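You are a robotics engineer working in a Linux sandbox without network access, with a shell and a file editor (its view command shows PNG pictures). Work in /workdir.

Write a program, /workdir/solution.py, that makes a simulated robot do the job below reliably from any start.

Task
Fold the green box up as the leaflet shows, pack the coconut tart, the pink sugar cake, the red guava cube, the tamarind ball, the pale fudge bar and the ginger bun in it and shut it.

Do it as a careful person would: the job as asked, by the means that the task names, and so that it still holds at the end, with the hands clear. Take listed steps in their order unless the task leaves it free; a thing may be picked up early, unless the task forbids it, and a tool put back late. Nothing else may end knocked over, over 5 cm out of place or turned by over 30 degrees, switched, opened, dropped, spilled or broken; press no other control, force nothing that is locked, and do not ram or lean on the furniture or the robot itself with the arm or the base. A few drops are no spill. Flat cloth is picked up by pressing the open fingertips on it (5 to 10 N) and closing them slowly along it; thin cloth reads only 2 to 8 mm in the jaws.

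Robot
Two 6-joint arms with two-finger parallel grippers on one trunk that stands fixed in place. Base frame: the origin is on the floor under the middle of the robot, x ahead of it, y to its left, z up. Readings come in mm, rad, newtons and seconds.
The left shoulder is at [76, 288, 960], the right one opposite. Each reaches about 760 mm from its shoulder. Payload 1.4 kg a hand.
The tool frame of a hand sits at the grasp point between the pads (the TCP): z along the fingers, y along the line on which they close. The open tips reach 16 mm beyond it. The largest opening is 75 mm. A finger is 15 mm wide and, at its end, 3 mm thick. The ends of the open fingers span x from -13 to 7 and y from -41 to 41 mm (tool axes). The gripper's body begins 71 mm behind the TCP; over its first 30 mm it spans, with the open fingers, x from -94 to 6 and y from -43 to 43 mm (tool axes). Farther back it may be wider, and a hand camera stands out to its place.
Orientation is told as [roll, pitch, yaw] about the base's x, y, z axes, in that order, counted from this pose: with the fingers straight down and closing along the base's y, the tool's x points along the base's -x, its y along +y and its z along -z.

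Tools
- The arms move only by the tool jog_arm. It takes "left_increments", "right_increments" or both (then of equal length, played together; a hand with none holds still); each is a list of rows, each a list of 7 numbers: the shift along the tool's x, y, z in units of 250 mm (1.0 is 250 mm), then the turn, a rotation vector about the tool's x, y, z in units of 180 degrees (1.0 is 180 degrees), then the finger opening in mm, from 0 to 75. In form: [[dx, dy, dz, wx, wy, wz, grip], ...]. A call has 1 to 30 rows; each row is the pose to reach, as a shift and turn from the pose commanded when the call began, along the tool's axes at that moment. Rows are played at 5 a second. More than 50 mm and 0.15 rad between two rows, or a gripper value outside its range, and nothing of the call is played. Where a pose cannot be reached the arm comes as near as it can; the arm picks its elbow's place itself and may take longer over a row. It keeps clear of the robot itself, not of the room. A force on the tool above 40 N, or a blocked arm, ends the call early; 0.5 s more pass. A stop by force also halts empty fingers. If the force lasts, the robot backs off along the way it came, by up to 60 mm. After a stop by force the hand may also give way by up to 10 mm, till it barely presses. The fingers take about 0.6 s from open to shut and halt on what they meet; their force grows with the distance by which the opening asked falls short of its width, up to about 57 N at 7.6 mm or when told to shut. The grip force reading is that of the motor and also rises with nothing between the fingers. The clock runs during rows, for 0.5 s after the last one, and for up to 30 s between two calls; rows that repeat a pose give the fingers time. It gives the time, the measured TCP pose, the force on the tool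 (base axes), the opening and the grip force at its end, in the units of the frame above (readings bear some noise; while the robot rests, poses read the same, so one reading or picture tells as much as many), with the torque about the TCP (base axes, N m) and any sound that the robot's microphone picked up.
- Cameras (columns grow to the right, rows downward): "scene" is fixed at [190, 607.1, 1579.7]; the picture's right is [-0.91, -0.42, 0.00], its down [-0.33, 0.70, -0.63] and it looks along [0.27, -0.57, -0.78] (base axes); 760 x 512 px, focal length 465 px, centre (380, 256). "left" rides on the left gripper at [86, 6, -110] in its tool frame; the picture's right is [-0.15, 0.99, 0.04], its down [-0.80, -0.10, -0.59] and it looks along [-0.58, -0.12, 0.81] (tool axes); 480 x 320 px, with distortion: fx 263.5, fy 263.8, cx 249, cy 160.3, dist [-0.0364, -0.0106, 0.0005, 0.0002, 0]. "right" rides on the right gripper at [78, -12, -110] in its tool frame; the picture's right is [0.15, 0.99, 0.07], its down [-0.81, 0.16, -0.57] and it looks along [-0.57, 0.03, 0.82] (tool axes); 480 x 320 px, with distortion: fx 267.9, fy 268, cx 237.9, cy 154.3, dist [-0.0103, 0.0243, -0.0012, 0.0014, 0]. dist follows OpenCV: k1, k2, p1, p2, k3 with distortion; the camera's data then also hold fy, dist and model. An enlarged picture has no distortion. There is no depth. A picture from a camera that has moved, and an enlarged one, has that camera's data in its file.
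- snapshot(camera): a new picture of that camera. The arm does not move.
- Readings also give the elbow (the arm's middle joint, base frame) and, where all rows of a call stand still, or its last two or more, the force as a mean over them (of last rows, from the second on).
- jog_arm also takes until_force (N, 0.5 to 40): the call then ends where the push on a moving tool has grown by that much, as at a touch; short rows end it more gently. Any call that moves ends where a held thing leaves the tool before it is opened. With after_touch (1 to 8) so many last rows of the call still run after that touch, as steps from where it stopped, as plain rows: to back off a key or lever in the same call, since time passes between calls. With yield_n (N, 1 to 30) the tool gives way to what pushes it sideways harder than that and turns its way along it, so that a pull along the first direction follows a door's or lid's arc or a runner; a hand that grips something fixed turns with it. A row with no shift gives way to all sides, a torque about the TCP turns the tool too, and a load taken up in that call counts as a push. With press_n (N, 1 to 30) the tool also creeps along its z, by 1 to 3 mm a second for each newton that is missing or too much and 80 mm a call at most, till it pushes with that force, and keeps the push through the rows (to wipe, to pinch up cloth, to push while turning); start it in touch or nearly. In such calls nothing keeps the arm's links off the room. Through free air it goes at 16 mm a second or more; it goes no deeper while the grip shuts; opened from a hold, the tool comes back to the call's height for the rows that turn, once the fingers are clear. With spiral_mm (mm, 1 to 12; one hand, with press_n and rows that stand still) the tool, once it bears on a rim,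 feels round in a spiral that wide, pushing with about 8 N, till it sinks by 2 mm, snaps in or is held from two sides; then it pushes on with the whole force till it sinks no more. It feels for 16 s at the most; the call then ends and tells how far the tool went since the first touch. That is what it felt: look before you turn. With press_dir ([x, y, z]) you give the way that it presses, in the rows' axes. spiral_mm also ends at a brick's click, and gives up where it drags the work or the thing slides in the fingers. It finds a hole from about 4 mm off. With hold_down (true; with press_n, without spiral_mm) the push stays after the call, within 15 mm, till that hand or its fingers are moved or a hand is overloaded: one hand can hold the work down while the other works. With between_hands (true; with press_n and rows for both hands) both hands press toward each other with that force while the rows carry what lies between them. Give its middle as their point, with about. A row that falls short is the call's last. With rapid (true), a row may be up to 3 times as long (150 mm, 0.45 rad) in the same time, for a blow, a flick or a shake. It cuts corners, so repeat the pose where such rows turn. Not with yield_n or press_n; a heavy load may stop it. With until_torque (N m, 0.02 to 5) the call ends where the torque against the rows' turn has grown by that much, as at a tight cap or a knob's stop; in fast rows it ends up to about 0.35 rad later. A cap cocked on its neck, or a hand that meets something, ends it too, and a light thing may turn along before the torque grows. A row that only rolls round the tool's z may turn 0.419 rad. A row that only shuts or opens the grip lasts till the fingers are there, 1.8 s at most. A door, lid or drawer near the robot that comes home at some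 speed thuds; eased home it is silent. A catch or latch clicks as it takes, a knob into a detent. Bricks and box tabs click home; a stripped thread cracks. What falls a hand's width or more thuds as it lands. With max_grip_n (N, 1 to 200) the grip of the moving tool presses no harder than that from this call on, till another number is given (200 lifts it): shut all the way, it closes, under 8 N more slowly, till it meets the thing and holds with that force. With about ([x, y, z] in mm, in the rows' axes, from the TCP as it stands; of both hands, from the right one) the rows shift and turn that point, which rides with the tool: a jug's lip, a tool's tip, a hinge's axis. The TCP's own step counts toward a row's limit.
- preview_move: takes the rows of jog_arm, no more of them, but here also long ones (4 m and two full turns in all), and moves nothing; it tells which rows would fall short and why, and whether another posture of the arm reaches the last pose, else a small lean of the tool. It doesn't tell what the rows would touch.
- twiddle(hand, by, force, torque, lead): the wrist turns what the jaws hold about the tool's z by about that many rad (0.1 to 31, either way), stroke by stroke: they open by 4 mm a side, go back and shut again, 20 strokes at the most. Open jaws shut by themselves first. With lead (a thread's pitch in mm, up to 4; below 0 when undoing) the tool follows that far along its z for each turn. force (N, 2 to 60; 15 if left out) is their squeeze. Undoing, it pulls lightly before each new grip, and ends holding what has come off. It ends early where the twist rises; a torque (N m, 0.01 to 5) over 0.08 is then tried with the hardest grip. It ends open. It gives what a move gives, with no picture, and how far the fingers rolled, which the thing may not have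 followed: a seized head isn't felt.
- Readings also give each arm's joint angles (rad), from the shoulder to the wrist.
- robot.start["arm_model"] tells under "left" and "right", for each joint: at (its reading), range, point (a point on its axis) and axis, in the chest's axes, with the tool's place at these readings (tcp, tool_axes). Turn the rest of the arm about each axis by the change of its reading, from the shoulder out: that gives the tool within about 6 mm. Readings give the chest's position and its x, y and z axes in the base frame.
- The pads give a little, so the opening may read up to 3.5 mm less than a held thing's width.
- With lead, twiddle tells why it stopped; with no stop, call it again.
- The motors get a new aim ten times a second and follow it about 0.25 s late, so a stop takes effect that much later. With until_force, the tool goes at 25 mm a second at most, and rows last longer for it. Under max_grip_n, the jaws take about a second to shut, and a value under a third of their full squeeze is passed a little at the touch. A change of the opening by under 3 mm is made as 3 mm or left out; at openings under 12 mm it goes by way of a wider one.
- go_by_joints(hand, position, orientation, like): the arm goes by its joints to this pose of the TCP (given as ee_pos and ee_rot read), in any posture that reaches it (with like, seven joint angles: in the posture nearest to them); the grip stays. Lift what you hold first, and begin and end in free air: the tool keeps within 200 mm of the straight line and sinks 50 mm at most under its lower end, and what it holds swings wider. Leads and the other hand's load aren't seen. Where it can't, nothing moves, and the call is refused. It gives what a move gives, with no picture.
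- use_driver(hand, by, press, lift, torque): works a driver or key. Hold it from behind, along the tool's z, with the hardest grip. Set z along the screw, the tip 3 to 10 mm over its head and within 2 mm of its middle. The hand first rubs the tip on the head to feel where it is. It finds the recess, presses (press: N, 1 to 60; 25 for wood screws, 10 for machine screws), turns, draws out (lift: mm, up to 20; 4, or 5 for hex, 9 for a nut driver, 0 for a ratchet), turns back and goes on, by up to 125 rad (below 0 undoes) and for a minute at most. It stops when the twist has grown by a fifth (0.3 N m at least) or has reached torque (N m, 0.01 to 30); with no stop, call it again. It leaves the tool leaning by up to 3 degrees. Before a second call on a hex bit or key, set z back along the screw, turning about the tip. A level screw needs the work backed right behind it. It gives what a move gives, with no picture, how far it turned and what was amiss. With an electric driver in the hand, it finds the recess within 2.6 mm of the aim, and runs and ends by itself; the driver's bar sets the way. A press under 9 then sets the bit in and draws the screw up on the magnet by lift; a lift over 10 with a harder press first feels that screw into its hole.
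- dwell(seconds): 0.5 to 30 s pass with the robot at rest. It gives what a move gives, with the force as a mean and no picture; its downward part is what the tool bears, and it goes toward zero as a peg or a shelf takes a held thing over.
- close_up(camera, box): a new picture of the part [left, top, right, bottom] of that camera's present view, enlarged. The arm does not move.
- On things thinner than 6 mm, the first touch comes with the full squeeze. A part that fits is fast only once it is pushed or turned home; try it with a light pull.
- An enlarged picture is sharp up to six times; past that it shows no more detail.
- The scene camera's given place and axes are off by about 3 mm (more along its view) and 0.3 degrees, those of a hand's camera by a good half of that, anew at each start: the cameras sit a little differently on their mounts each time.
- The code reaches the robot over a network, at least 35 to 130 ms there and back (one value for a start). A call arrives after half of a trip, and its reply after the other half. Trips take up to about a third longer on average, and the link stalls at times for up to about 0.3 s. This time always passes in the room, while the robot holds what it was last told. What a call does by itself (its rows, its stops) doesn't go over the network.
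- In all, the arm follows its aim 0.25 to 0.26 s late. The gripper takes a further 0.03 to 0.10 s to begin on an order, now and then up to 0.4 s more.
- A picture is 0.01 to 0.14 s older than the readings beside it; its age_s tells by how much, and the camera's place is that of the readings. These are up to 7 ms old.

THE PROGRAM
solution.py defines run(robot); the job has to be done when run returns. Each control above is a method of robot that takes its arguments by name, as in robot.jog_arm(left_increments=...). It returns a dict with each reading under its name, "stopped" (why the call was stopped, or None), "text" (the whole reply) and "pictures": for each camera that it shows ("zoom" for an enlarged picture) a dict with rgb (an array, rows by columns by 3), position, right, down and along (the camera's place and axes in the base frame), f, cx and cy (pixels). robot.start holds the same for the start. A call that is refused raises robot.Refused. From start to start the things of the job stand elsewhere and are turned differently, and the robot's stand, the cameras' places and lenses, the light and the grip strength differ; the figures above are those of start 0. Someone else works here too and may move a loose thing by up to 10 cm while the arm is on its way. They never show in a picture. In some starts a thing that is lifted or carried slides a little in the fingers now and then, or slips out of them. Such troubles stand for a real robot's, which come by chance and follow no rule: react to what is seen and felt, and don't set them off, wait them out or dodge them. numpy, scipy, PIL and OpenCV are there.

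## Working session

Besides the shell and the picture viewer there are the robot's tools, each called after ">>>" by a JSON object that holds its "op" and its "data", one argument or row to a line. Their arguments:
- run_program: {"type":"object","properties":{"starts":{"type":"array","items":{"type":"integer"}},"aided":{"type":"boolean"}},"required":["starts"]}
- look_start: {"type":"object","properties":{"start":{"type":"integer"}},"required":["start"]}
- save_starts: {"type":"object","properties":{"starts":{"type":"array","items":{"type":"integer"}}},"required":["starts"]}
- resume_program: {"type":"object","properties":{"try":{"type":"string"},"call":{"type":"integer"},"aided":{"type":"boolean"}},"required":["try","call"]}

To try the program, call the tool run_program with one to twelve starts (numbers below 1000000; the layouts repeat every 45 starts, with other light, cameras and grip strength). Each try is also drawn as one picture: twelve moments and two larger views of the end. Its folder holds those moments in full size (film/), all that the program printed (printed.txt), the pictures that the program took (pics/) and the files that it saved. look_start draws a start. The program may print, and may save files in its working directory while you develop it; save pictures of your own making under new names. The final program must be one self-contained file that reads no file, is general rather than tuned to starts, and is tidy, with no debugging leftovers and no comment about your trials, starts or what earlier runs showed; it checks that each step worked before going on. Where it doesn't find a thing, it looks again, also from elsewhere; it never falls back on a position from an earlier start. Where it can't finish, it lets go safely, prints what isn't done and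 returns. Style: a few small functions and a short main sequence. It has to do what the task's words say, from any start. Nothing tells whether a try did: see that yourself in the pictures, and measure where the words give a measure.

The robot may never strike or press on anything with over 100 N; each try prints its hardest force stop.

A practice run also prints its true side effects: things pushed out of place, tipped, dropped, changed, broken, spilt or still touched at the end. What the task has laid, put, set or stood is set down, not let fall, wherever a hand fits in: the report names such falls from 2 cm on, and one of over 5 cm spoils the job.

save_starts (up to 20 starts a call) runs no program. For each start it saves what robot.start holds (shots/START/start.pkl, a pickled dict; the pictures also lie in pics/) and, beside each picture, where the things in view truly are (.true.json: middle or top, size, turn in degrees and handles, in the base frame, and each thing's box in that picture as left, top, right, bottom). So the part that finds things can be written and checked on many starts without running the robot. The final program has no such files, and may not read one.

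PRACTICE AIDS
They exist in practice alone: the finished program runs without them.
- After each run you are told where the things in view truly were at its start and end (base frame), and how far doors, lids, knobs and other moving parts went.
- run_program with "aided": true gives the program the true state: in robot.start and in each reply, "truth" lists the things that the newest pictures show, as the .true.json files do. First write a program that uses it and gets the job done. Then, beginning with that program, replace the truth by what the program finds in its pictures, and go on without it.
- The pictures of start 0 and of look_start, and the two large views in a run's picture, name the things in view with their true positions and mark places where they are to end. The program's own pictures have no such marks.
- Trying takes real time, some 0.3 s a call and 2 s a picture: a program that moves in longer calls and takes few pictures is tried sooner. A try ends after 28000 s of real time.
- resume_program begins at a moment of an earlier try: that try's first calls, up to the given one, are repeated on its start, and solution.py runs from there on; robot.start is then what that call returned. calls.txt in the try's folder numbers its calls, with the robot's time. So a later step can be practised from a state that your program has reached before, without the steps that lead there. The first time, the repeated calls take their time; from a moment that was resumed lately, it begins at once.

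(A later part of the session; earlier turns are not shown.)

```bash
cd /workdir && ls && ls dev && wc -l dev/*.py && cat dev/core.py
```

```text
dev
pics
runs
shots
solution.py
start0
states
__pycache__
an1.py
an2.py
back1.py
cal1.pkl
cal1.py
cal2.py
core.py
dry.py
ex.py
fing.py
fold.py
front1.py
front2.py
keep.py
keep2.py
keep3.py
leaf.py
lib0.py
lib1.py
mont.py
r2.py
r3.py
reach.py
steps.py
top.py
u.py
   23 dev/an1.py
   20 dev/an2.py
   17 dev/back1.py
   73 dev/cal1.py
   29 dev/cal2.py
  186 dev/core.py
   27 dev/dry.py
   51 dev/ex.py
   19 dev/fing.py
  115 dev/fold.py
   29 dev/front1.py
   19 dev/front2.py
   21 dev/keep.py
   22 dev/keep2.py
    7 dev/keep3.py
   22 dev/leaf.py
   79 dev/lib0.py
   79 dev/lib1.py
   16 dev/mont.py
   41 dev/r2.py
   14 dev/r3.py
   23 dev/reach.py
   82 dev/steps.py
   16 dev/top.py
   26 dev/u.py
 1056 total
from collections import namedtuple

import cv2
import numpy as np
from scipy.ndimage import gaussian_filter1d, map_coordinates
from scipy.optimize import least_squares
from scipy.spatial.transform import Rotation

X, Y, Z = np.eye(3)
DOWN = np.diag([-1.0, 1.0, -1.0])
TIP = np.array([1.0, 0.0, 16.0])
JOINTS = [0, 1, 3, 4, 5, 6]
STIFFNESS = np.array([70, 70, 70, 30, 10, 10]) * 1000.0  # N mm per rad
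FLEX = 0.1

# A place for the fingertips, with the opening, and the force that they apply
# at `lever` mm along the closing line.
Way = namedtuple("Way", "p R grip force lever", defaults=(0 * Z, 0.0))


class Trouble(Exception):
    """A step did not go as planned."""


def turn(axis, degrees):
    return cv2.Rodrigues(np.radians(degrees) * np.asarray(axis, float))[0]


def exp(vector):
    return cv2.Rodrigues(np.asarray(vector, float))[0]


def log(R):
    return Rotation.from_matrix(R).as_rotvec()


def polar(degrees):
    return np.array([np.cos(np.radians(degrees)), np.sin(np.radians(degrees))])


class Arm:
    """One soft arm, with its joint offsets, friction and give made up for."""

    def __init__(self, robot, name):
        self.robot, self.name, self.other = robot, name, None
        model, chest = robot.start["arm_model"][name], np.array(robot.start["chest position"])
        self.zero, self.range, self.points, self.axes = (
            np.array(model[key])[JOINTS] for key in ("at", "range", "point", "axis"))
        self.points += chest
        self.axes /= np.linalg.norm(self.axes, axis=1, keepdims=True)
        self.tool = Rotation.from_matrix(np.transpose(model["tool_axes"])).as_matrix()
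        self.tip = model["tcp"] + chest + self.tool @ TIP
        self.q = self.aim = self.command = self.zero
        self.offset = np.zeros(6)
        self.lead = np.array([[-4, -25, -19, -14, -13, -13], [4, 23, 10, 15, 14, 12]]) / 1000
        self.sense, self.nudge = np.zeros((2, 6))
        self.way = Way(*self.pose(), 75)
        self.reply, self.adrift = robot.start, False

    def forward(self, q):
        """Fingertip place, tool axes and Jacobian at these joint angles."""
        R, shift, axes, points = np.eye(3), np.zeros(3), [], []
        for axis, point, angle in zip(self.axes, self.points, q - self.zero):
            axes.append(R @ axis)
            points.append(R @ point + shift)
            step = exp(axis * angle)
            shift, R = shift + R @ (point - step @ point), R @ step
        p = R @ self.tip + shift
        return p, R @ self.tool, np.vstack([np.cross(axes, p - points).T, np.transpose(axes)])

    def pose(self):
        return self.forward(self.q + self.offset)[:2]

    def solve(self, way, seed=None):
        """Joint readings for a way point, or None where it is out of reach."""
        if seed is None:
            x, y, _ = way.p - 170 * way.R[:, 2] - self.points[0]
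            seed = np.array([np.arctan2(y, x) * self.axes[0, 2], 0.7, 1.6, 0.5, 1.57, 0])
        q = seed
        for _ in range(40):
            p, R, J = self.forward(q + self.offset)
            error = np.r_[way.p - p, 200 * log(way.R @ R.T)]
            if np.abs(error).max() < 0.05:
                return q
            J[3:] *= 200
            step = np.linalg.solve(J.T @ J + 10 * np.eye(6), J.T @ error)
            q = np.clip(q + step * min(1, 0.4 / np.abs(step).max()), *(self.range + [0.03, -0.03]).T)
        return None

    def joints(self, way, seed=None):
        q = self.solve(way, seed)
        if q is None:
            raise Trouble(f"the {self.name} hand cannot reach {np.round(way.p)}")
        return q

    def go(self, *ways, speed=120, wait=0.0, **options):
        """Straight lines through the way points, then `wait` seconds at the last."""
        path, a, q = [], self.way, self.aim
        for b in ways:
            twist = log(b.R @ a.R.T)
            length = max(np.linalg.norm(b.p - a.p), 150 * np.linalg.norm(twist),
                         abs(b.grip - a.grip) / 1.5, 1.5 * np.linalg.norm(b.force - a.force))
            count = max(1, int(np.ceil(5 * length / speed)))
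            for t in np.arange(1, count + 1) / count:
                p, _, grip, force, lever = (u + t * (v - u) for u, v in zip(a, b))
                way = Way(p, exp(t * twist) @ a.R, grip, force, lever)
                q = self.joints(way, q)
                path.append((q, way))
            a = b
        self.play(path + path[-1:] * int(5 * wait), options)

    def swing(self, way):
        """Through free air by the joints."""
        if self.adrift:
            self.rejoin()
        q = self.joints(way)
        count = int(np.abs(q - self.aim).max() / 0.11) + 2
        self.play([(step, way) for step in np.linspace(self.aim, q, count)[1:]], {})

    def settle(self, way, tolerance=2.0):
        """Go to a free way point and nudge the joints until the readings agree with it."""
        before = self.q
        self.go(way, speed=70, wait=0.4)
        for j in np.flatnonzero((self.q - before) * self.sense > 0.01):
            side = int(self.sense[j] > 0)
            self.lead[side, j] += np.clip(self.command[j] - self.q[j] - self.lead[side, j], -0.015, 0.015) / 4
        for _ in range(4):
            if np.linalg.norm(self.pose()[0] - way.p) < tolerance:
                return
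            miss = np.where(np.abs(self.aim - self.q) > 0.003, self.aim - self.q, 0)
            self.nudge = np.where(miss * self.sense < 0, 0, self.nudge + np.clip(0.8 * miss, -0.015, 0.015))
            self.sense = np.where(miss, np.sign(miss), self.sense)
            self.go(way, wait=0.2)

    def play(self, path, options):
        """Turn joint aims into rows that lead by friction and load, and run them."""
        commands, last = [(self.command, self.way.grip)], self.q
        for q, way in path:
            _, R, J = self.forward(q + self.offset)
            give = J.T @ np.r_[way.force, np.cross(way.lever * R[:, 1], way.force)] / STIFFNESS
            motor = q + FLEX * give
            if last is self.q and self.way.force.any():
                last = self.motor
            self.nudge = self.nudge * np.exp(-np.abs(motor - last) / 0.03)
            self.sense, last = np.clip(self.sense + (motor - last) / 0.0012, -1, 1), motor
            lead = self.lead.mean(0) + self.sense * (self.lead[1] - self.lead[0]) / 2
            command = np.clip(motor + give + lead + self.nudge, *(self.range + [0.01, -0.01]).T)
            step = J @ (command - commands[-1][0])
            count = int(max(np.linalg.norm(step[:3]) / 44, np.linalg.norm(step[3:]) / 0.14)) + 1
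            commands += [(c, way.grip) for c in np.linspace(commands[-1][0], command, count + 1)[1:]]
        (self.aim, self.way), self.motor = path[-1], last
        for i in range(0, len(commands) - 1, 30):
            p0, R0, _ = self.forward(commands[i][0])
            rows = []
            for self.command, grip in commands[i + 1:i + 31]:
                p, R, _ = self.forward(self.command)
                shift = R0.T @ (p - R @ TIP - p0) + TIP
                rows.append(np.r_[shift / 250, log(R0.T @ R) / np.pi, np.clip(grip, 0, 75)].tolist())
            reply = self.robot.jog_arm(**{self.name + "_increments": rows}, **options)
            self.read(reply)
            if reply["stopped"] or "out of reach" in reply["text"]:
                self.lose_track()
                raise Trouble(reply["stopped"] or [l for l in reply["text"].split("\n") if "out of reach" in l][0])

    def read(self, reply):
        for arm in (self, self.other):
            arm.reply, arm.q = reply, np.array(reply[arm.name + "_joint angles"])[JOINTS]

    def lose_track(self):
        self.aim = self.command = self.q
        self.way, self.adrift = Way(*self.pose(), self.way.grip), True

    def rejoin(self):
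        """Set the robot's own commanded pose anew, after a move that was cut short."""
        p, R, _ = self.forward(self.command)
        self.read(self.robot.go_by_joints(hand=self.name, position=(p - R @ TIP).tolist(),
                                          orientation=Rotation.from_matrix(R @ DOWN).as_euler("xyz").tolist()))
        self.adrift = False

    @property
    def width(self):
        return self.reply[self.name + "_gripper_width"]

    @property
    def squeeze(self):
        return self.reply[self.name + "_grasp_force"]
```

```bash
cd /workdir && cat dev/fold.py dev/ex.py
```

```text
from core import *


class Place(namedtuple("Place", "origin yaw")):
    """Where the box is: the table under the middle of its base, with y toward the lid."""

    @property
    def R(self):
        return turn(Z, self.yaw)

    def at(self, x, y, z=0.0):
        return self.origin + self.R @ [x, y, z]


def upright(camera):
    """Tool axes with the fingers straight down and the hand's camera on this side."""
    return np.column_stack([camera, np.cross(camera, Z), -Z])


class Crease:
    """Hand poses across one crease. Tilt leans the hand the way that the panel folds."""

    def __init__(self, place, hinge, out, camera):
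        self.hinge, self.out = place.at(*hinge), place.R @ out
        self.level = upright(place.R @ camera)

    def way(self, u, z, tilt, grip, press=0.0, lever=0.0):
        R = turn(np.cross(self.out, Z), tilt) @ self.level
        return Way(self.hinge + u * self.out + z * Z, R, grip, -press * Z, lever * self.level[:, 1] @ self.out)

    def straddle(self, inside, tilt, width, z=3.0, press=0.0):
        """The inner fingertip is this far inside the crease."""
        u, rise = polar(tilt) * width / 2
        return self.way(u - inside, z + rise, tilt, width, press, -width / 2)

    def pinch(self, angle, radius, grip=0.0, z=2.0):
        u, rise = radius * polar(angle)
        return self.way(u, z + rise, angle - 90, grip)


def most(arm, way_at, values):
    """The first of the values whose way point is within reach."""
    for value in values:
        if arm.solve(way_at(value)) is not None:
            return value
    raise Trouble("out of reach")


def grip(arm, opening, force=200, wait=0.6):
    arm.go(arm.way._replace(grip=opening), speed=999, wait=wait, max_grip_n=force)


DEBUG = lambda *a, **k: None


def stroke(arm, crease, width, rest=0):
    """Pin the card with one fingertip and lever the panel's edge up with the other. Gives the angle reached."""
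    inside, angle = 69 - width, 0
    top = most(arm, lambda t: crease.straddle(inside, t + 3, 75, z=40), range(36, 5, -3))
    land = crease.straddle(inside, -6, 75, z=7, press=4)
    arm.swing(crease.straddle(inside, -6, 75, z=70))
    arm.settle(crease.straddle(inside, -6, 75, z=22))
    arm.go(land._replace(force=0 * Z), land._replace(lever=-land.lever),
           crease.straddle(inside, -3, 75, press=24)._replace(lever=0.3 * land.lever), speed=30)
    grip(arm, 0, 13, 1.0)
    DEBUG("shut w%.1f S%.0f" % (arm.width, arm.squeeze))
    for tilt in [t for t in (8, 14, 20, 28) if t < top] + [top]:
        if arm.width < width - 5:
            break
        press = np.interp(tilt, [20, 36], [24, 14])
        way = crease.straddle(min(inside, arm.width - width + 2 + tilt ** 2 / 100), tilt, arm.width)
        arm.go(way._replace(grip=0, force=-press * (Z + 0.25 * crease.out)), speed=40, wait=4 * (tilt == top))
        DEBUG("%d w%.1f S%.0f" % (tilt, arm.width, arm.squeeze))
        angle = max(angle, np.degrees(np.arcsin(min(1, arm.width * polar(tilt)[1] / width))))
    grip(arm, 75)
    arm.go(arm.way._replace(force=0 * Z), arm.way._replace(force=0 * Z, p=arm.way.p + 35 * Z),
           crease.straddle(inside, 0, 75, z=80))
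    return angle


def catch(arm, crease, width, rest):
    """Take a raised panel by its faces. Gives the radius at which it is held."""
    def outer(u, z, tilt, span):
        return crease.way(*([u, z] - polar(tilt) * span / 2), tilt, span)
    edge, top = width * polar(rest)
    tilt = most(arm, lambda t: outer(edge + 20, 4, t - 3, 50), range(int(np.clip(rest - 60, -25, 0)), 10, 3))
    z = max(4, 3 + top / 2 + 17 * polar(tilt)[1])
    arm.swing(outer(edge + 25, top + 35, tilt, 55))
    arm.settle(outer(edge + 14, z + 6, tilt, 55))
    DEBUG("pre")
    arm.go(outer(edge + 8, z, tilt, 45), outer(0.65 * edge + 3, z, tilt, 20), speed=40)
    arm.go(outer(0.3 * edge, width / 2, tilt, 0), speed=999, wait=0.6, max_grip_n=200)
    DEBUG("catch")
    if not 1 < arm.width < 5:
        raise Trouble("missed")
    return (arm.pose()[0][2] - crease.hinge[2] - 2) / polar(tilt)[0]


def follow(arm, path, push, limit, ahead=4):
    """Push along a dense path, with the force raised until the card gives way.

    The force of each way point is the unit direction to push in."""
    points, here, aside = np.array([way.p for way in path]), 0, 0 * Z
    for _ in range(len(path)):
        aim, normal = path[min(here + ahead, len(path) - 1)], path[here].force
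        aside = aside - normal * (aside @ normal)
        arm.go(aim._replace(force=push * normal + aside), speed=60)
        p = arm.pose()[0]
        here = int(np.linalg.norm(points - p, axis=1).argmin())
        DEBUG("%d/%d f%.1f s%.1f" % (here, len(path), push, np.linalg.norm(aside)))
        if here >= len(path) - 2:
            return push
        aside += 0.08 * (points[here] - p)
        push = np.clip(push + 0.17 * (aim.p - p) @ normal, 0, limit)
    raise Trouble("the card does not give way")
from core import *
import pickle,os,copy
from lib0 import parts,boxpose
np.set_printoptions(linewidth=200,suppress=True,precision=1)
OFF0=[[-5.1,1.1,10.4,-17.4,-2.8,23.7],[16.6,-15.4,41.9,-78.9,-3.9,45.8]]
def _key(r): return '/workdir/states/%s_%s.pkl'%(r['t'],'_'.join(str(v) for v in r['left_ee_pos']+r['right_ee_pos']))
Arm.__getstate__=lambda s:{**s.__dict__,'robot':None,'reply':{k:v for k,v in s.reply.items() if k not in('pictures','truth')}}
_play=Arm.play
EXTRA={}
def play(s,*a):
    try: _play(s,*a)
    finally: pickle.dump(({s.name:s,s.other.name:s.other},EXTRA),open(_key(s.reply),'wb'))
Arm.play=play
def arms(robot):
    if robot.start['t']==0:
        L,R=Arm(robot,'left'),Arm(robot,'right');L.other,R.other=R,L
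        for a,o in zip((L,R),OFF0): a.offset=np.array(o)/1000;a.way=Way(*a.pose(),75)
        return L,R
    v=lambda f:np.array(os.path.basename(f)[:-4].split('_'),float)
    k=v(_key(robot.start));f=min(os.listdir('/workdir/states'),key=lambda f:np.abs(v(f)-k).sum());d=np.abs(v(f)-k).sum()
    if d>1: print('STATE OFF',d.round(1))
    A,e=pickle.load(open('/workdir/states/'+f,'rb'));EXTRA.update(e)
    for a in A.values():
        a.robot=robot
        if not hasattr(a,'nudge'): a.nudge=np.zeros(6);a.lead=np.array([[-4, -25, -19, -14, -13, -13], [4, 23, 10, 15, 14, 12]])/1000
    return A['left'],A['right']
class Ex:
    def __init__(s,robot):
        s.r=robot;s.L,s.R=arms(robot);s.O=np.array([0,0,736.3]);s.loc()
    def loc(s):
        c,y,t=boxpose(s.r.snapshot(camera='scene'));s.B=turn(Z,y);s.yaw=y;s.O[:2]=c[:2]-s.B[:2,1]*81.5*(1-polar(t)[0])
    def W(s,*p): return s.O+s.B@np.array(p,float)
    def st(s,tag,*names,h='left',cam=None):
        a=s.L if h=='left' else s.R;p,R=a.pose();B=s.B;ex=[]
        if names:
            r=s.r.snapshot(camera=cam or h);ex=[[parts(r).get(n) for n in names]]
            try:c,y,t=boxpose(r);ex+=[(B.T@(c-s.O)).round(),y,t]
            except: pass
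        print(tag,B.T@(p-s.O),'e',B.T@(p-a.way.p),np.degrees(B.T@log(R@a.way.R.T)),'F',(B.T@a.reply[h+'_force']).round(),a.width,a.squeeze,*ex)
    def frame(s,sd):
        s.H=s.W(sd*106.5,0,0);s.out=s.B@[sd,0,0];s.R0=s.B@turn(Z,-90)@DOWN
    def T(s,t): return turn(np.cross(s.out,Z),t)@s.R0
    def pt(s,v): return s.H+s.out*v[0]+Z*v[1]
    def I(s,a,t,w,P=0,z=3,k=1,g=None): return Way(s.pt(np.array([-a,z])+polar(t)*w/2),s.T(t),w if g is None else g,-P*Z,-k*w/2*np.sign(s.R0[:,1]@s.out))
    def P(s,al,r,g,P=0,z=0): return Way(s.pt(r*polar(al)+[0,z]),s.T(al-90),g,-P*Z)
from fold import *
def _look(s):
    s.loc()
    if abs((s.yaw+180)%360-180)>90: s.yaw=(s.yaw+360)%360-180;s.B=turn(Z,s.yaw)
    return Place(s.O.copy(),s.yaw)
Ex.look=_look
```

```bash
cd /workdir && cat dev/steps.py solution.py dev/dry.py
```

```text
from ex import *
import fold
PAN={'left side':((-106.5,20),-X,Y,42.5),'right side':((106.5,20),X,Y,42.5),'left lid wing':((-101.7,212),-X,-Y,35),'right lid wing':((101.7,212),X,-Y,35),'lid flap':((-25,277.5),Y,-X,35),'inner wall':((0,-131.3),-Y,-X,40.5)}
def ang(x,n):
    for cam in('left','scene','right'):
        a=parts(x.r.snapshot(camera=cam)).get(n)
        if a is not None: return a
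def cre(P,n): return Crease(P,*PAN[n][:3])
def raise_(x,n,need):
    brief(x,'left',[n])
    for k in range(5):
        rest=ang(x,n) or 0;print('rest',rest)
        if rest>=need: return rest
        try: print('est %.0f'%stroke(x.L,cre(x.look(),n),PAN[n][3],rest))
        except Trouble as e: print(e);free(x.L)
def over(x,n,rest,to=None,then=None,top=155):
    L=x.L;P=x.look();c=cre(P,n);fold.DEBUG=lambda t:x.st(t,n)
    r=catch(L,c,PAN[n][3],rest);print('r',r)
    L.go(c.pinch(90,r),speed=80)
    if to: c=cre(to,n);L.go(c.pinch(90,r,z=4),speed=80)
    a=most(L,lambda a:c.pinch(a+3,r),range(top,100,-2))
    L.go(*(c.pinch(b,r) for b in np.linspace(90,a,4)),speed=70,wait=10);x.st(a,n);print(n,a)
    b=.59*a
    L.go(*(c.pinch(b,r) for b in np.linspace(a,b,4)),speed=100)
    if then: c=cre(then,n);L.go(c.pinch(b,r,z=4),speed=80)
    L.settle(c.pinch(b,r),4);x.st('back',n)
    grip(L,45);L.go(c.pinch(b,80,45));x.st('off',n)
def free(L):
    w=L.way._replace(grip=75,force=0*Z);L.go(w,w._replace(p=w.p+80*Z),max_grip_n=200)
def lean(direction,t,side):
    """Fingers leaning along `direction` (closing line in the upright plane)."""
    d=np.array([*polar(direction),0]);return turn(np.cross(d,Z),t)@upright(side*np.cross(d,Z))
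def park(x,zoom=True):
    L=x.L
    L.go(L.way._replace(p=L.way.p+Z*max(0,x.O[2]+130-L.way.p[2])))
    L.swing(home(L,-.3))
    L.swing(home(L,-1.6))
    if zoom: pic(x)
def unpark(x):
    x.L.swing(home(x.L,-.3))
def pic(x,at=(0,40),s=150):
    from lib0 import proj
    c=x.r.snapshot(camera='scene')['pictures']['scene'];u,v=proj(c,x.look().at(*at))
    v=min(v,512-s*2/3)
    x.r.close_up(camera='scene',box=[int(u-s),int(v-s*2/3),int(u+s),int(v+s*2/3)])
def ears(x):
    L,R=x.L,x.R;P=x.look();Rr=lean(P.yaw+88,45,-1)
    R.swing(Way(np.array([300,0,950.]),Rr,0))
    for sx,nm in((-1,'left'),(1,'right')):
      H=lambda z,f=0:Way(P.at(-sx*75,-155,z),Rr,0,-f*Z)
      R.swing(H(70));R.settle(H(15),4);R.go(H(3),H(3,10),speed=30)
      for sy,n in((-1,nm+' front ear'),(1,nm+' back ear')):
        def at(a,g,z=29,r=35):
            c,s=polar(a);d=np.array([-sx*s,sy*c,0]);return Way(P.at(*(r*d+[sx*108.5,sy*78,z])),upright(P.R@d*sx),g)
        L.swing(at(0,36,90));L.settle(at(0,36,52),3);L.settle(at(0,36),3);grip(L,0);x.st('pinch',n,nm+' side')
        L.go(*(at(a,0) for a in range(15,151,15)),speed=130,wait=8);x.st('held',n,nm+' side')
        L.go(at(120,0),at(88,0),speed=130);grip(L,30);L.go(at(88,30,90));x.st('off',n,nm+' side')
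      R.go(H(3),H(70))
    R.go(Way(P.at(-40,-330,120),Rr,0))
def home(a,j): return Way(*a.forward(np.array([j,0.0,1.75,1.25,1.57,0])+a.offset)[:2],a.way.grip)
def carry(x,n,rest,to,r=27):
    L=x.L;c=cre(x.look(),n)
    L.swing(c.pinch(rest,100,45));L.settle(c.pinch(rest,55,45),3);L.go(c.pinch(rest,r,45));grip(L,0)
    L.go(c.pinch(rest,r,z=5));c=cre(to,n);L.go(c.pinch(rest,r,z=5),speed=80);L.settle(c.pinch(rest,r),4)
    grip(L,45);L.go(c.pinch(rest,100,45));print(x.look())
def pitched(P,way,th,pivot=(0,81.5,0)):
    T=turn(P.R@X,-th);o=P.at(*pivot);return way._replace(p=o+T@(way.p-o),R=T@way.R)
FW=('front wall','wall top','inner wall','left front ear','right front ear','left side','right side')
def angs(x,names=FW):
    a={}
    for cam in('scene','left','right'):
        a={**parts(x.r.snapshot(camera=cam)),**a}
        if all(n in a for n in names): break
    return [a.get(n) for n in names]
def brief(x,h,names):
    def f(tag):
        a=x.L if h=='left' else x.R;p,_=a.pose();t=parts(x.r.snapshot(camera=h))
        print(tag,'e',*(x.B.T@(p-a.way.p)).round().astype(int),'|',*(t.get(n) for n in names))
    fold.DEBUG=f;return f
def hold(P,a,z=18,g=0,up=0):
    w=pitched(P,Way(P.at(0,-77.8,z),P.R@turn(Y,-22)@upright(-X),g),a);return w._replace(p=w.p+up*Z)
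def prop(P,a,r=125,back=0): return Way(P.at(-25,81.5-r*polar(a)[0]-back,r*polar(a)[1]-4),lean(P.yaw+75,68,-1),0)
import sys,os
sys.path.insert(0,'/workdir/dev')
from steps import *
LID=('back wall','lid','lid flap','left lid wing','right lid wing')
def run(robot):
    x=Ex(robot);L,R=x.L,x.R;unpark(x);P=x.look();c=cre(P,'lid flap')
    if robot.start['t']==0: R.swing(prop(P,47))
    L.swing(c.pinch(89,100,45));L.settle(c.pinch(89,60,45),3);L.go(c.pinch(89,22,45));grip(L,0)
    R.go(prop(P,47,back=140))
    L.go(*(pitched(P,c.pinch(89,22),-a) for a in(15,30,45)),speed=80);x.st('up',*LID)
    grip(L,45);L.go(pitched(P,c.pinch(89,80,45),-45));print(angs(x,LID));P=x.look()
    W=lambda z,g,f=0:Way(P.at(-40,-77.8,z),upright(P.R@-X),g,-f*Z)
    L.go(Way(P.at(0,170,230),P.R@turn(Y,-25)@upright(-X),0))
    R.swing(W(110,40));R.settle(W(60,40),3);R.go(W(30,40));grip(R,0,25);x.st('hold',*LID,h='right')
import sys;sys.path.insert(0,'/workdir/dev')
import ex,core,runpy,pickle
from core import *
BODY=np.array([(x,y,z) for x in(-94,6) for y in(-43,43) for z in(-71,-101)]+[(x,y,z) for x in(66,106) for y in(-20,20) for z in(-100,-130)]+[(-90,y,-47) for y in(-26,26)])-TIP
class Rb:
    start=pickle.load(open('/workdir/shots/0/start.pkl','rb'))
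    def __getattr__(s,n): return lambda **k:s.start
log=dict(w=(1e9,),z=(1e9,),b=(1e9,))
def play(s,path,options):
    import traceback
    where=[f'{f.name}:{f.lineno}' for f in traceback.extract_stack() if 'core' not in f.filename and 'dry' not in f.filename][-1]
    po,Ro=s.other.pose();wo=po+Ro@([-44,0,-166]-TIP);bo=po+BODY@Ro.T
    for q,way in path:
        p,R,_=s.forward(q+s.offset);w=p+R@([-44,0,-166]-TIP);b=p+BODY@R.T
        for k,v in(('w',np.linalg.norm(w-wo)),('z',b[:,2].min()-736.3),('b',np.linalg.norm(b[:,None]-bo,axis=2).min())): log[k]=min(log[k],(round(v),where,(p-[385,280,736]).round().tolist(),R[:,0].round(1).tolist(),int(np.linalg.norm(b[:,None]-bo,axis=2).argmin())))
    s.aim,s.way=path[-1];s.q=s.command=s.aim
core.Arm.play=play
core.Arm.width=property(lambda s:float(sys.argv[4]) if len(sys.argv)>4 else 2.5)
def loc(s): s.O[:2]=[float(v) for v in sys.argv[1:3]];s.yaw=float(sys.argv[3]);s.B=turn(Z,s.yaw)
ex.Ex.loc=loc;ex.Ex.st=lambda *a,**k:None
import steps;steps.ang=lambda x,n:40
_a=ex.arms
def arms(r):
    L,R=_a(r);L.q=L.aim=L.command=np.array([-1,0.0,1.75,1.25,1.57,0]);L.way=Way(*L.pose(),75);return L,R
ex.arms=arms
try: runpy.run_path('/workdir/solution.py')['run'](Rb())
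finally: print(log)
```

```bash
cd /workdir && cat dev/front1.py dev/front2.py dev/back1.py dev/lib0.py dev/u.py dev/mont.py; ls runs | tail -5; cat runs/066_start0/printed.txt | tail -30
```

```text
import sys,os
sys.path.insert(0,'/workdir/dev')
from steps import *
def push(x,arm,steps,f,cap):
    for tag,way,n in steps:
        for k in range(3):
            arm.go(way._replace(force=f*n),speed=60)
            err=(way.p-arm.pose()[0])@n;f=float(np.clip(f+.17*err,0,cap))
            if err<7: break
        x.st('%s k%d f%.1f'%(tag,k,f),*FW[:4],h='right')
    return f
def run(robot):
    x=Ex(robot);L,R=x.L,x.R;unpark(x);P=x.look()
    c=Crease(P,(-106.5,35),-X,Y);rest=81
    L.swing(c.pinch(rest,100,45));L.settle(c.pinch(rest,55,45),3);L.go(c.pinch(rest,16,45));grip(L,0)
    w=c.pinch(90,16);L.go(w,pitched(P,w,8),pitched(P,w,19),speed=60)
    def F(u,z,t=50,g=0):
        Rr=lean(P.yaw+80,t,-1);return Way(P.at(-30,-81.5-u,z)-Rr[:,1]*np.sign(Rr[2,1])*g/2,Rr,g)
    N=lambda a:P.R@[0,-polar(a+90)[0],polar(a+90)[1]]
    def C(h,h2,h3,t=50,g=0):
        e=42.5*polar(h)+7.3*polar(h+h2)+41*polar(h+h2+h3)+[0,1.5]
        a=max(h+h2+h3,105-t);p=e-18*polar(a)+4*polar(a-90)
        return (h,h2,h3),F(*p,t,g),N(h+h2+h3)
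    R.swing(F(150,60));R.settle(F(110,25),4);R.go(C(26,7,6)[1],speed=60)
    L.go(pitched(P,w,8),c.pinch(rest,16)._replace(force=-3*Z),speed=40);x.st('down',*FW,h='right')
    f=push(x,R,[C(h,7,6) for h in(35,47,59,70)],3,8)
    R.go(R.way,wait=6);x.st('held',*FW,h='right');x.st('L')
    R.go(C(50,2,2)[1],F(85,35),speed=60)
    grip(L,45);L.go(c.pinch(rest,100,45));print(angs(x),x.look())
import sys,os
sys.path.insert(0,'/workdir/dev')
from steps import *
def run(robot):
    x=Ex(robot);L,R=x.L,x.R;P=x.look();brief(x,'right',FW[:3])
    def F(u,z,t=50,g=40):
        Rr=lean(P.yaw+88,t,-1);return Way(P.at(-10,-81.5-u,z)-Rr[:,1]*np.sign(Rr[2,1])*g/2,Rr,g,0*Z,np.sign(Rr[2,1])*g/2)
    N=lambda a:P.R@[0,-polar(a+90)[0],polar(a+90)[1]]
    def C(h,h2,h3,t=50):
        e=42.5*polar(h)+7.3*polar(h+h2)+41*polar(h+h2+h3)+[0,1.5]
        a=max(h+h2+h3,105-t);p=e-14*polar(a)+3*polar(a-90)
        return F(*p,t)._replace(force=N(h+h2+h3))
    def path(*keys): return [C(*v) for a,b in zip(keys,keys[1:]) for v in np.linspace(a,b,int(np.linalg.norm(C(*a).p-C(*b).p)/2)+1,endpoint=False)]
    H=lambda z,f=0:Way(P.at(0,35,z),turn(P.R@X,-15)@upright(P.R@-X),0,-f*Z)
    L.swing(H(100));L.settle(H(18),4);L.go(H(3),H(3,20),speed=30)
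    R.swing(F(95,45));R.settle(F(82,42),4);R.go(C(33,2,2)._replace(force=0*Z),speed=50)
    try: follow(R,path((33,2,2,50),(65,6,5,45),(91,7,6,36),(93,50,10,33),(93,92,10,32),(93,92,40,31)),1.5,15)
    except Trouble as e: print(e)
    x.st('L');print(angs(x),x.look())
import sys,os
sys.path.insert(0,'/workdir/dev')
from steps import *
def run(robot):
    x=Ex(robot);L,R=x.L,x.R
    if robot.start['t']>0:
        w=R.way._replace(force=0*Z);R.go(w);R.go(w._replace(grip=12),speed=999);R.go(w._replace(grip=45),speed=12,max_grip_n=200);x.st('open',*FW[:3],h='right')
        w=R.way;R.go(w._replace(p=w.p-70*w.R[:,2]),w._replace(p=w.p+[-40,-300,120]))
    print(angs(x));P=x.look();print(P)
    L.swing(hold(P,0,110,45));L.settle(hold(P,0,58,45),3);L.go(hold(P,0,18,45));grip(L,0);x.st('grip',*FW[:3])
    Q=Place(np.array([385,165,P.origin[2]]),0)
    L.go(hold(P,0,up=3),hold(Q,0,up=3),speed=80)
    a=most(L,lambda a:hold(Q,a+3),range(90,50,-2))
    L.go(*(hold(Q,b) for b in np.linspace(0,a,9)),wait=4);R.swing(prop(Q,47,back=90));R.settle(prop(Q,47),3);x.st(a,'back wall','lid')
    L.go(*(hold(Q,b) for b in np.linspace(a,.58*a,4)));x.st('back','back wall','lid')
    grip(L,45);L.go(hold(Q,.58*a,70,45));x.st('off','back wall','lid')
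    park(x)
import numpy as np, cv2, time, pickle, os
from scipy.spatial.transform import Rotation as Rot
DOWN=np.diag([-1.,1.,-1.])
def ori(rpy): return Rot.from_euler('xyz',rpy).as_matrix()@DOWN
def rpy(R): return Rot.from_matrix(R@DOWN).as_euler('xyz')
def rx(a): return Rot.from_euler('x',a,degrees=True).as_matrix()
def ry(a): return Rot.from_euler('y',a,degrees=True).as_matrix()
def rz(a): return Rot.from_euler('z',a,degrees=True).as_matrix()
def proj(c,P):
    P=np.asarray(P,float)-np.array(c['position'])
    z=P@np.array(c['along'])
    return np.stack([c['cx']+c['f']*(P@np.array(c['right']))/z,c['cy']+c['f']*(P@np.array(c['down']))/z],-1)
class Bot:
    def __init__(s,robot):
        s.r=robot; s.last=robot.start
        s.cmd={h:(np.array(s.last[h+'_ee_pos']),ori(s.last[h+'_ee_rot'])) for h in('left','right')}
        s.grip={h:75 for h in s.cmd}
        s.scene=robot.start['pictures'].get('scene')
    def meas(s,h): return np.array(s.last[h+'_ee_pos']),ori(s.last[h+'_ee_rot'])
    def move(s,step=40,astep=.14,hold=0,**kw):
        T={h:kw.pop(h) for h in('left','right') if h in kw}
        n=1
        for h,(p,R,g) in T.items():
            p0,R0=s.cmd[h]
            n=max(n,int(np.ceil(np.linalg.norm(p-p0)/step)),int(np.ceil(Rot.from_matrix(R0.T@R).magnitude()/astep)))
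        path={}
        for h,(p,R,g) in T.items():
            p0,R0=s.cmd[h];w=Rot.from_matrix(R0.T@R).as_rotvec()
            path[h]=[(p0+(np.array(p)-p0)*t,R0@Rot.from_rotvec(w*t).as_matrix(),g) for t in list(np.arange(1,n+1)/n)+[1]*hold]
        return s.play(path,**kw)
    def play(s,path,**kw):
        n=len(next(iter(path.values())))
        for i in range(0,n,30):
            a={}
            for h,L in path.items():
                p0,R0=s.cmd[h]
                a[h+'_increments']=[[*map(float,R0.T@(p-p0)/250),*map(float,Rot.from_matrix(R0.T@R).as_rotvec()/np.pi),float(g)] for p,R,g in L[i:i+30]]
                s.cmd[h]=L[i:i+30][-1][:2]
            s.last=s.r.jog_arm(**a,**kw)
            if s.last['stopped']: print('STOP',s.last['stopped']); break
        return s.last
    def show(s,h,tag=''):
        p,R=s.meas(h);p0,R0=s.cmd[h]
        print(tag,h,'t',s.last['t'],'cmd',p0.round(1),'err',(p-p0).round(1),np.degrees(Rot.from_matrix(R@R0.T).as_rotvec()).round(1),'F',s.last[h+'_force'],s.last[h+'_gripper_width'])
    def zoom(s,P,w=126):
        u,v=proj(s.scene,P);h=w*512/760
        u=np.clip(u,w/2,760-w/2);v=np.clip(v,h/2,512-h/2)
        return s.r.close_up(camera='scene',box=[int(u-w/2),int(v-h/2),int(u+w/2),int(v+h/2)])
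def parts(r):
    return {t['name'][10:]:t['now'] for t in r.get('truth',[]) if 'now' in t}
def boxpose(r):
    t=[t for t in r['truth'] if t['name']=='green box'][0]
    return t['centre'],t['yaw'],t['tilt']
def rod(w):
    return cv2.Rodrigues(np.asarray(w,float))[0]
def logR(R): return Rot.from_matrix(R).as_rotvec()
class Kin:
    def __init__(s,start,h):
        m=start['arm_model'][h];k=[0,1,3,4,5,6]
        o=np.array(start['chest position'])
        s.at=np.array(m['at'])[k];s.rng=np.array(m['range'])[k]
        s.pt=np.array(m['point'])[k]+o;s.ax=np.array(m['axis'])[k];s.ax/=np.linalg.norm(s.ax,axis=1)[:,None]
        s.tcp=np.array(m['tcp'])+o;s.R=Rot.from_matrix(np.array(m['tool_axes']).T).as_matrix()
    def fk(s,q,full=False):
        R=np.eye(3);t=np.zeros(3);A=[];P=[]
        for a,p,d in zip(s.ax,s.pt,q-s.at):
            A.append(R@a);P.append(R@p+t)
            r=rod(a*d);t=t+R@(p-r@p);R=R@r
        p=R@s.tcp+t;A=np.array(A);P=np.array(P)
        J=np.vstack([np.cross(A,p-P).T,A.T])
        return (p,R@s.R,J,P,A) if full else (p,R@s.R,J)
    def ik(s,p,R,q):
        q=np.array(q,float)
        for i in range(60):
            p0,R0,J=s.fk(q);e=np.r_[p-p0,200*logR(R@R0.T)];J[3:]*=200
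            if np.abs(e).max()<.01:break
            d=np.linalg.solve(J.T@J+10*np.eye(6),J.T@e);q=np.clip(q+d*min(1,.4/np.abs(d).max()),*s.rng.T)
        return q,np.abs(e).max()
def joints(r,h): return np.array(r[h+'_joint angles'])[[0,1,3,4,5,6]]
import json,glob,numpy as np,cv2
def load(p):
    p=p.replace('.png','').replace('.json','')
    c=json.load(open(p+'.json')); c['rgb']=cv2.imread(p+'.png')[...,::-1].copy(); return c
def proj(c,P):
    P=np.asarray(P,float)-np.array(c['position'])
    x=P@np.array(c['right']);y=P@np.array(c['down']);z=P@np.array(c['along'])
    x=x/z;y=y/z
    if c.get('dist') is not None:
        k1,k2,p1,p2,k3=c['dist'];r=x*x+y*y;k=1+k1*r+k2*r*r+k3*r**3
        x,y=x*k+2*p1*x*y+p2*(r+2*x*x),y*k+p1*(r+2*y*y)+2*p2*x*y
    return np.stack([c['cx']+c['f']*x,c['cy']+c.get('fy',c['f'])*y],-1)
def ray(c,uv):
    uv=np.asarray(uv,float).reshape(-1,2)
    K=np.array([[c['f'],0,c['cx']],[0,c.get('fy',c['f']),c['cy']],[0,0,1]])
    n=cv2.undistortPoints(uv[:,None],K,np.array(c.get('dist') or [0]*5,float))[:,0]
    d=n[:,:1]*np.array(c['right'])+n[:,1:]*np.array(c['down'])+np.array(c['along'])
    return d/np.linalg.norm(d,axis=1,keepdims=True)
def mosaic(cs,P):
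    acc=np.zeros(P.shape[:2]+(3,));w=np.zeros(P.shape[:2])
    for c in cs:
        uv=proj(c,P).astype(np.float32)-0.5;h,ww=c['rgb'].shape[:2]
        m=(uv[...,0]>1)&(uv[...,0]<ww-2)&(uv[...,1]>1)&(uv[...,1]<h-2)
        acc+=cv2.remap(c['rgb'],uv[...,0],uv[...,1],cv2.INTER_CUBIC)*m[...,None];w+=m
    return (acc/np.maximum(w,1)[...,None]).astype(np.uint8)
def save(p,im): cv2.imwrite(p,im[...,::-1] if im.ndim==3 else im)
#!/usr/bin/env python3
# usage: mont.py run cols width [glob filter] [from:to]
import sys,glob,cv2,numpy as np
run=sys.argv[1];cols=int(sys.argv[2]);w=int(sys.argv[3]);pat=sys.argv[4] if len(sys.argv)>4 else '*'
d=sorted(glob.glob('/workdir/runs/*'),key=lambda p:int(p.split('/')[-1].split('_')[0]))[-1] if run=='last' else glob.glob('/workdir/runs/%03d_*'%int(run))[0]
fs=[f for f in sorted(glob.glob(d+'/pics/*'+pat+'*.png')) if '/000_' not in f] if '/' not in pat else sorted(glob.glob(d+'/'+pat))
if len(sys.argv)>5:
    a=sys.argv[5]
    fs=eval('fs['+a+']') if ':' in a else [fs[int(i)] for i in a.split(',')]
h=int(w*512/760);ims=[]
for f in fs:
    im=cv2.imread(f);im=(255*(im/255.)**.7).astype(np.uint8)
    im=cv2.resize(im,(w,h),interpolation=cv2.INTER_AREA);cv2.putText(im,f.split('/')[-1][:-4],(3,14),0,.5,(0,0,255),1);ims.append(im)
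while len(ims)%cols: ims.append(ims[0]*0)
cv2.imwrite('/tmp/m.png',np.vstack([np.hstack(ims[i:i+cols]) for i in range(0,len(ims),cols)]))
print(d,len(fs))
062_start0
063_start0
064_start0
065_start0
066_start0
8 w59.6 S14 e -4 4 -8 | 20.4
14 w58.1 S15 e -6 3 -10 | 32.1
20 w55.2 S10 e -6 3 -11 | 43.0
28 w41.4 S0 e 0 4 -9 | 44.8
36 w0.0 S0 e -12 5 -17 | 24.2
est 34
rest 24.2
pre [120.9 211.2  19. ] e [ 0.4 -0.8  1. ] [ 0.1 -0.  -0. ] F [-11.  -3.   1.] 55.0 0.0 [24.2] [ 0. 23. 57.] 1.0 43
catch [114.1 212.2  27.6] e [ 2.8  0.2 10.1] [ 0.2 -0.3 -0.1] F [ 8.  1. -0.] 2.0 57.2 [78.1] [ 6. 25. 57.] 1.0 41
r 25.98751368315389
152 [ 78.2 211.6  14.6] e [-0.6 -0.4  0.4] [ 0.2  0.2 -0.2] F [1. 0. 4.] 2.0 57.5 [150.9] [ 2. 24. 56.] 1.0 42
right lid wing 152
back [102.3 209.2  27.8] e [-1.8  1.9 -0.2] [0.1 0.2 0.3] F [-1. -0.  2.] 2.0 57.3 [89.3] [-1. 26. 56.] 0.0 41
off [109.4 208.5  81.8] e [ 5.   1.3 -0.2] [ 0.2 -0.7  0.1] F [ 1.  0. -2.] 45.3 0.1 [89.3] [-1. 26. 55.] 0.0 41
rest 0
shut w69.5 S11 e -2 0 -4 | 0.6
8 w68.4 S14 e -2 -3 -6 | 19.1
14 w66.7 S14 e -1 -3 -6 | 31.2
20 w64.0 S9 e -1 -4 -7 | 44.2
28 w45.8 S2 e 0 -1 -8 | 47.8
36 w30.6 S17 e 1 0 -8 | 41.2
est 39
rest 27.0
pre [-29.9 295.5  19.7] e [-4.9 -2.3 -1.9] [-0.4  0.7 -0. ] F [ 1.  1. -0.] 55.0 0.1 [27.0] [ 0. 25. 61.] 0.0 46
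catch [-27.  282.8  22.4] e [-2.  -4.1  4.9] [-1.9 -0.2  0.8] F [ 6.  5. -3.] 2.0 57.6 [61.6] [ 0. 21. 64.] 0.0 49
r 22.459467078539458
152 [-17.6 256.   15.8] e [ 7.4 -1.7  3.3] [-1.5 -0.1 -0.7] F [-4.  4.  5.] 2.0 56.9 [148.8] [ 5. 23. 58.] 0.0 44
lid flap 152
back [-25.2 284.5  26.2] e [-0.2 -2.1  1.8] [ 0.1 -0.1  0.2] F [-4. -2.  1.] 2.0 57.3 [88.8] [ 0. 26. 57.] 0.0 42
off [-19.6 286.6  83.4] e [ 5.4 -0.4  1.4] [ 0.3 -1.2 -0.1] F [ 0. -1. -3.] 44.7 0.1 [88.7] [ 0. 26. 57.] 0.0 43
```

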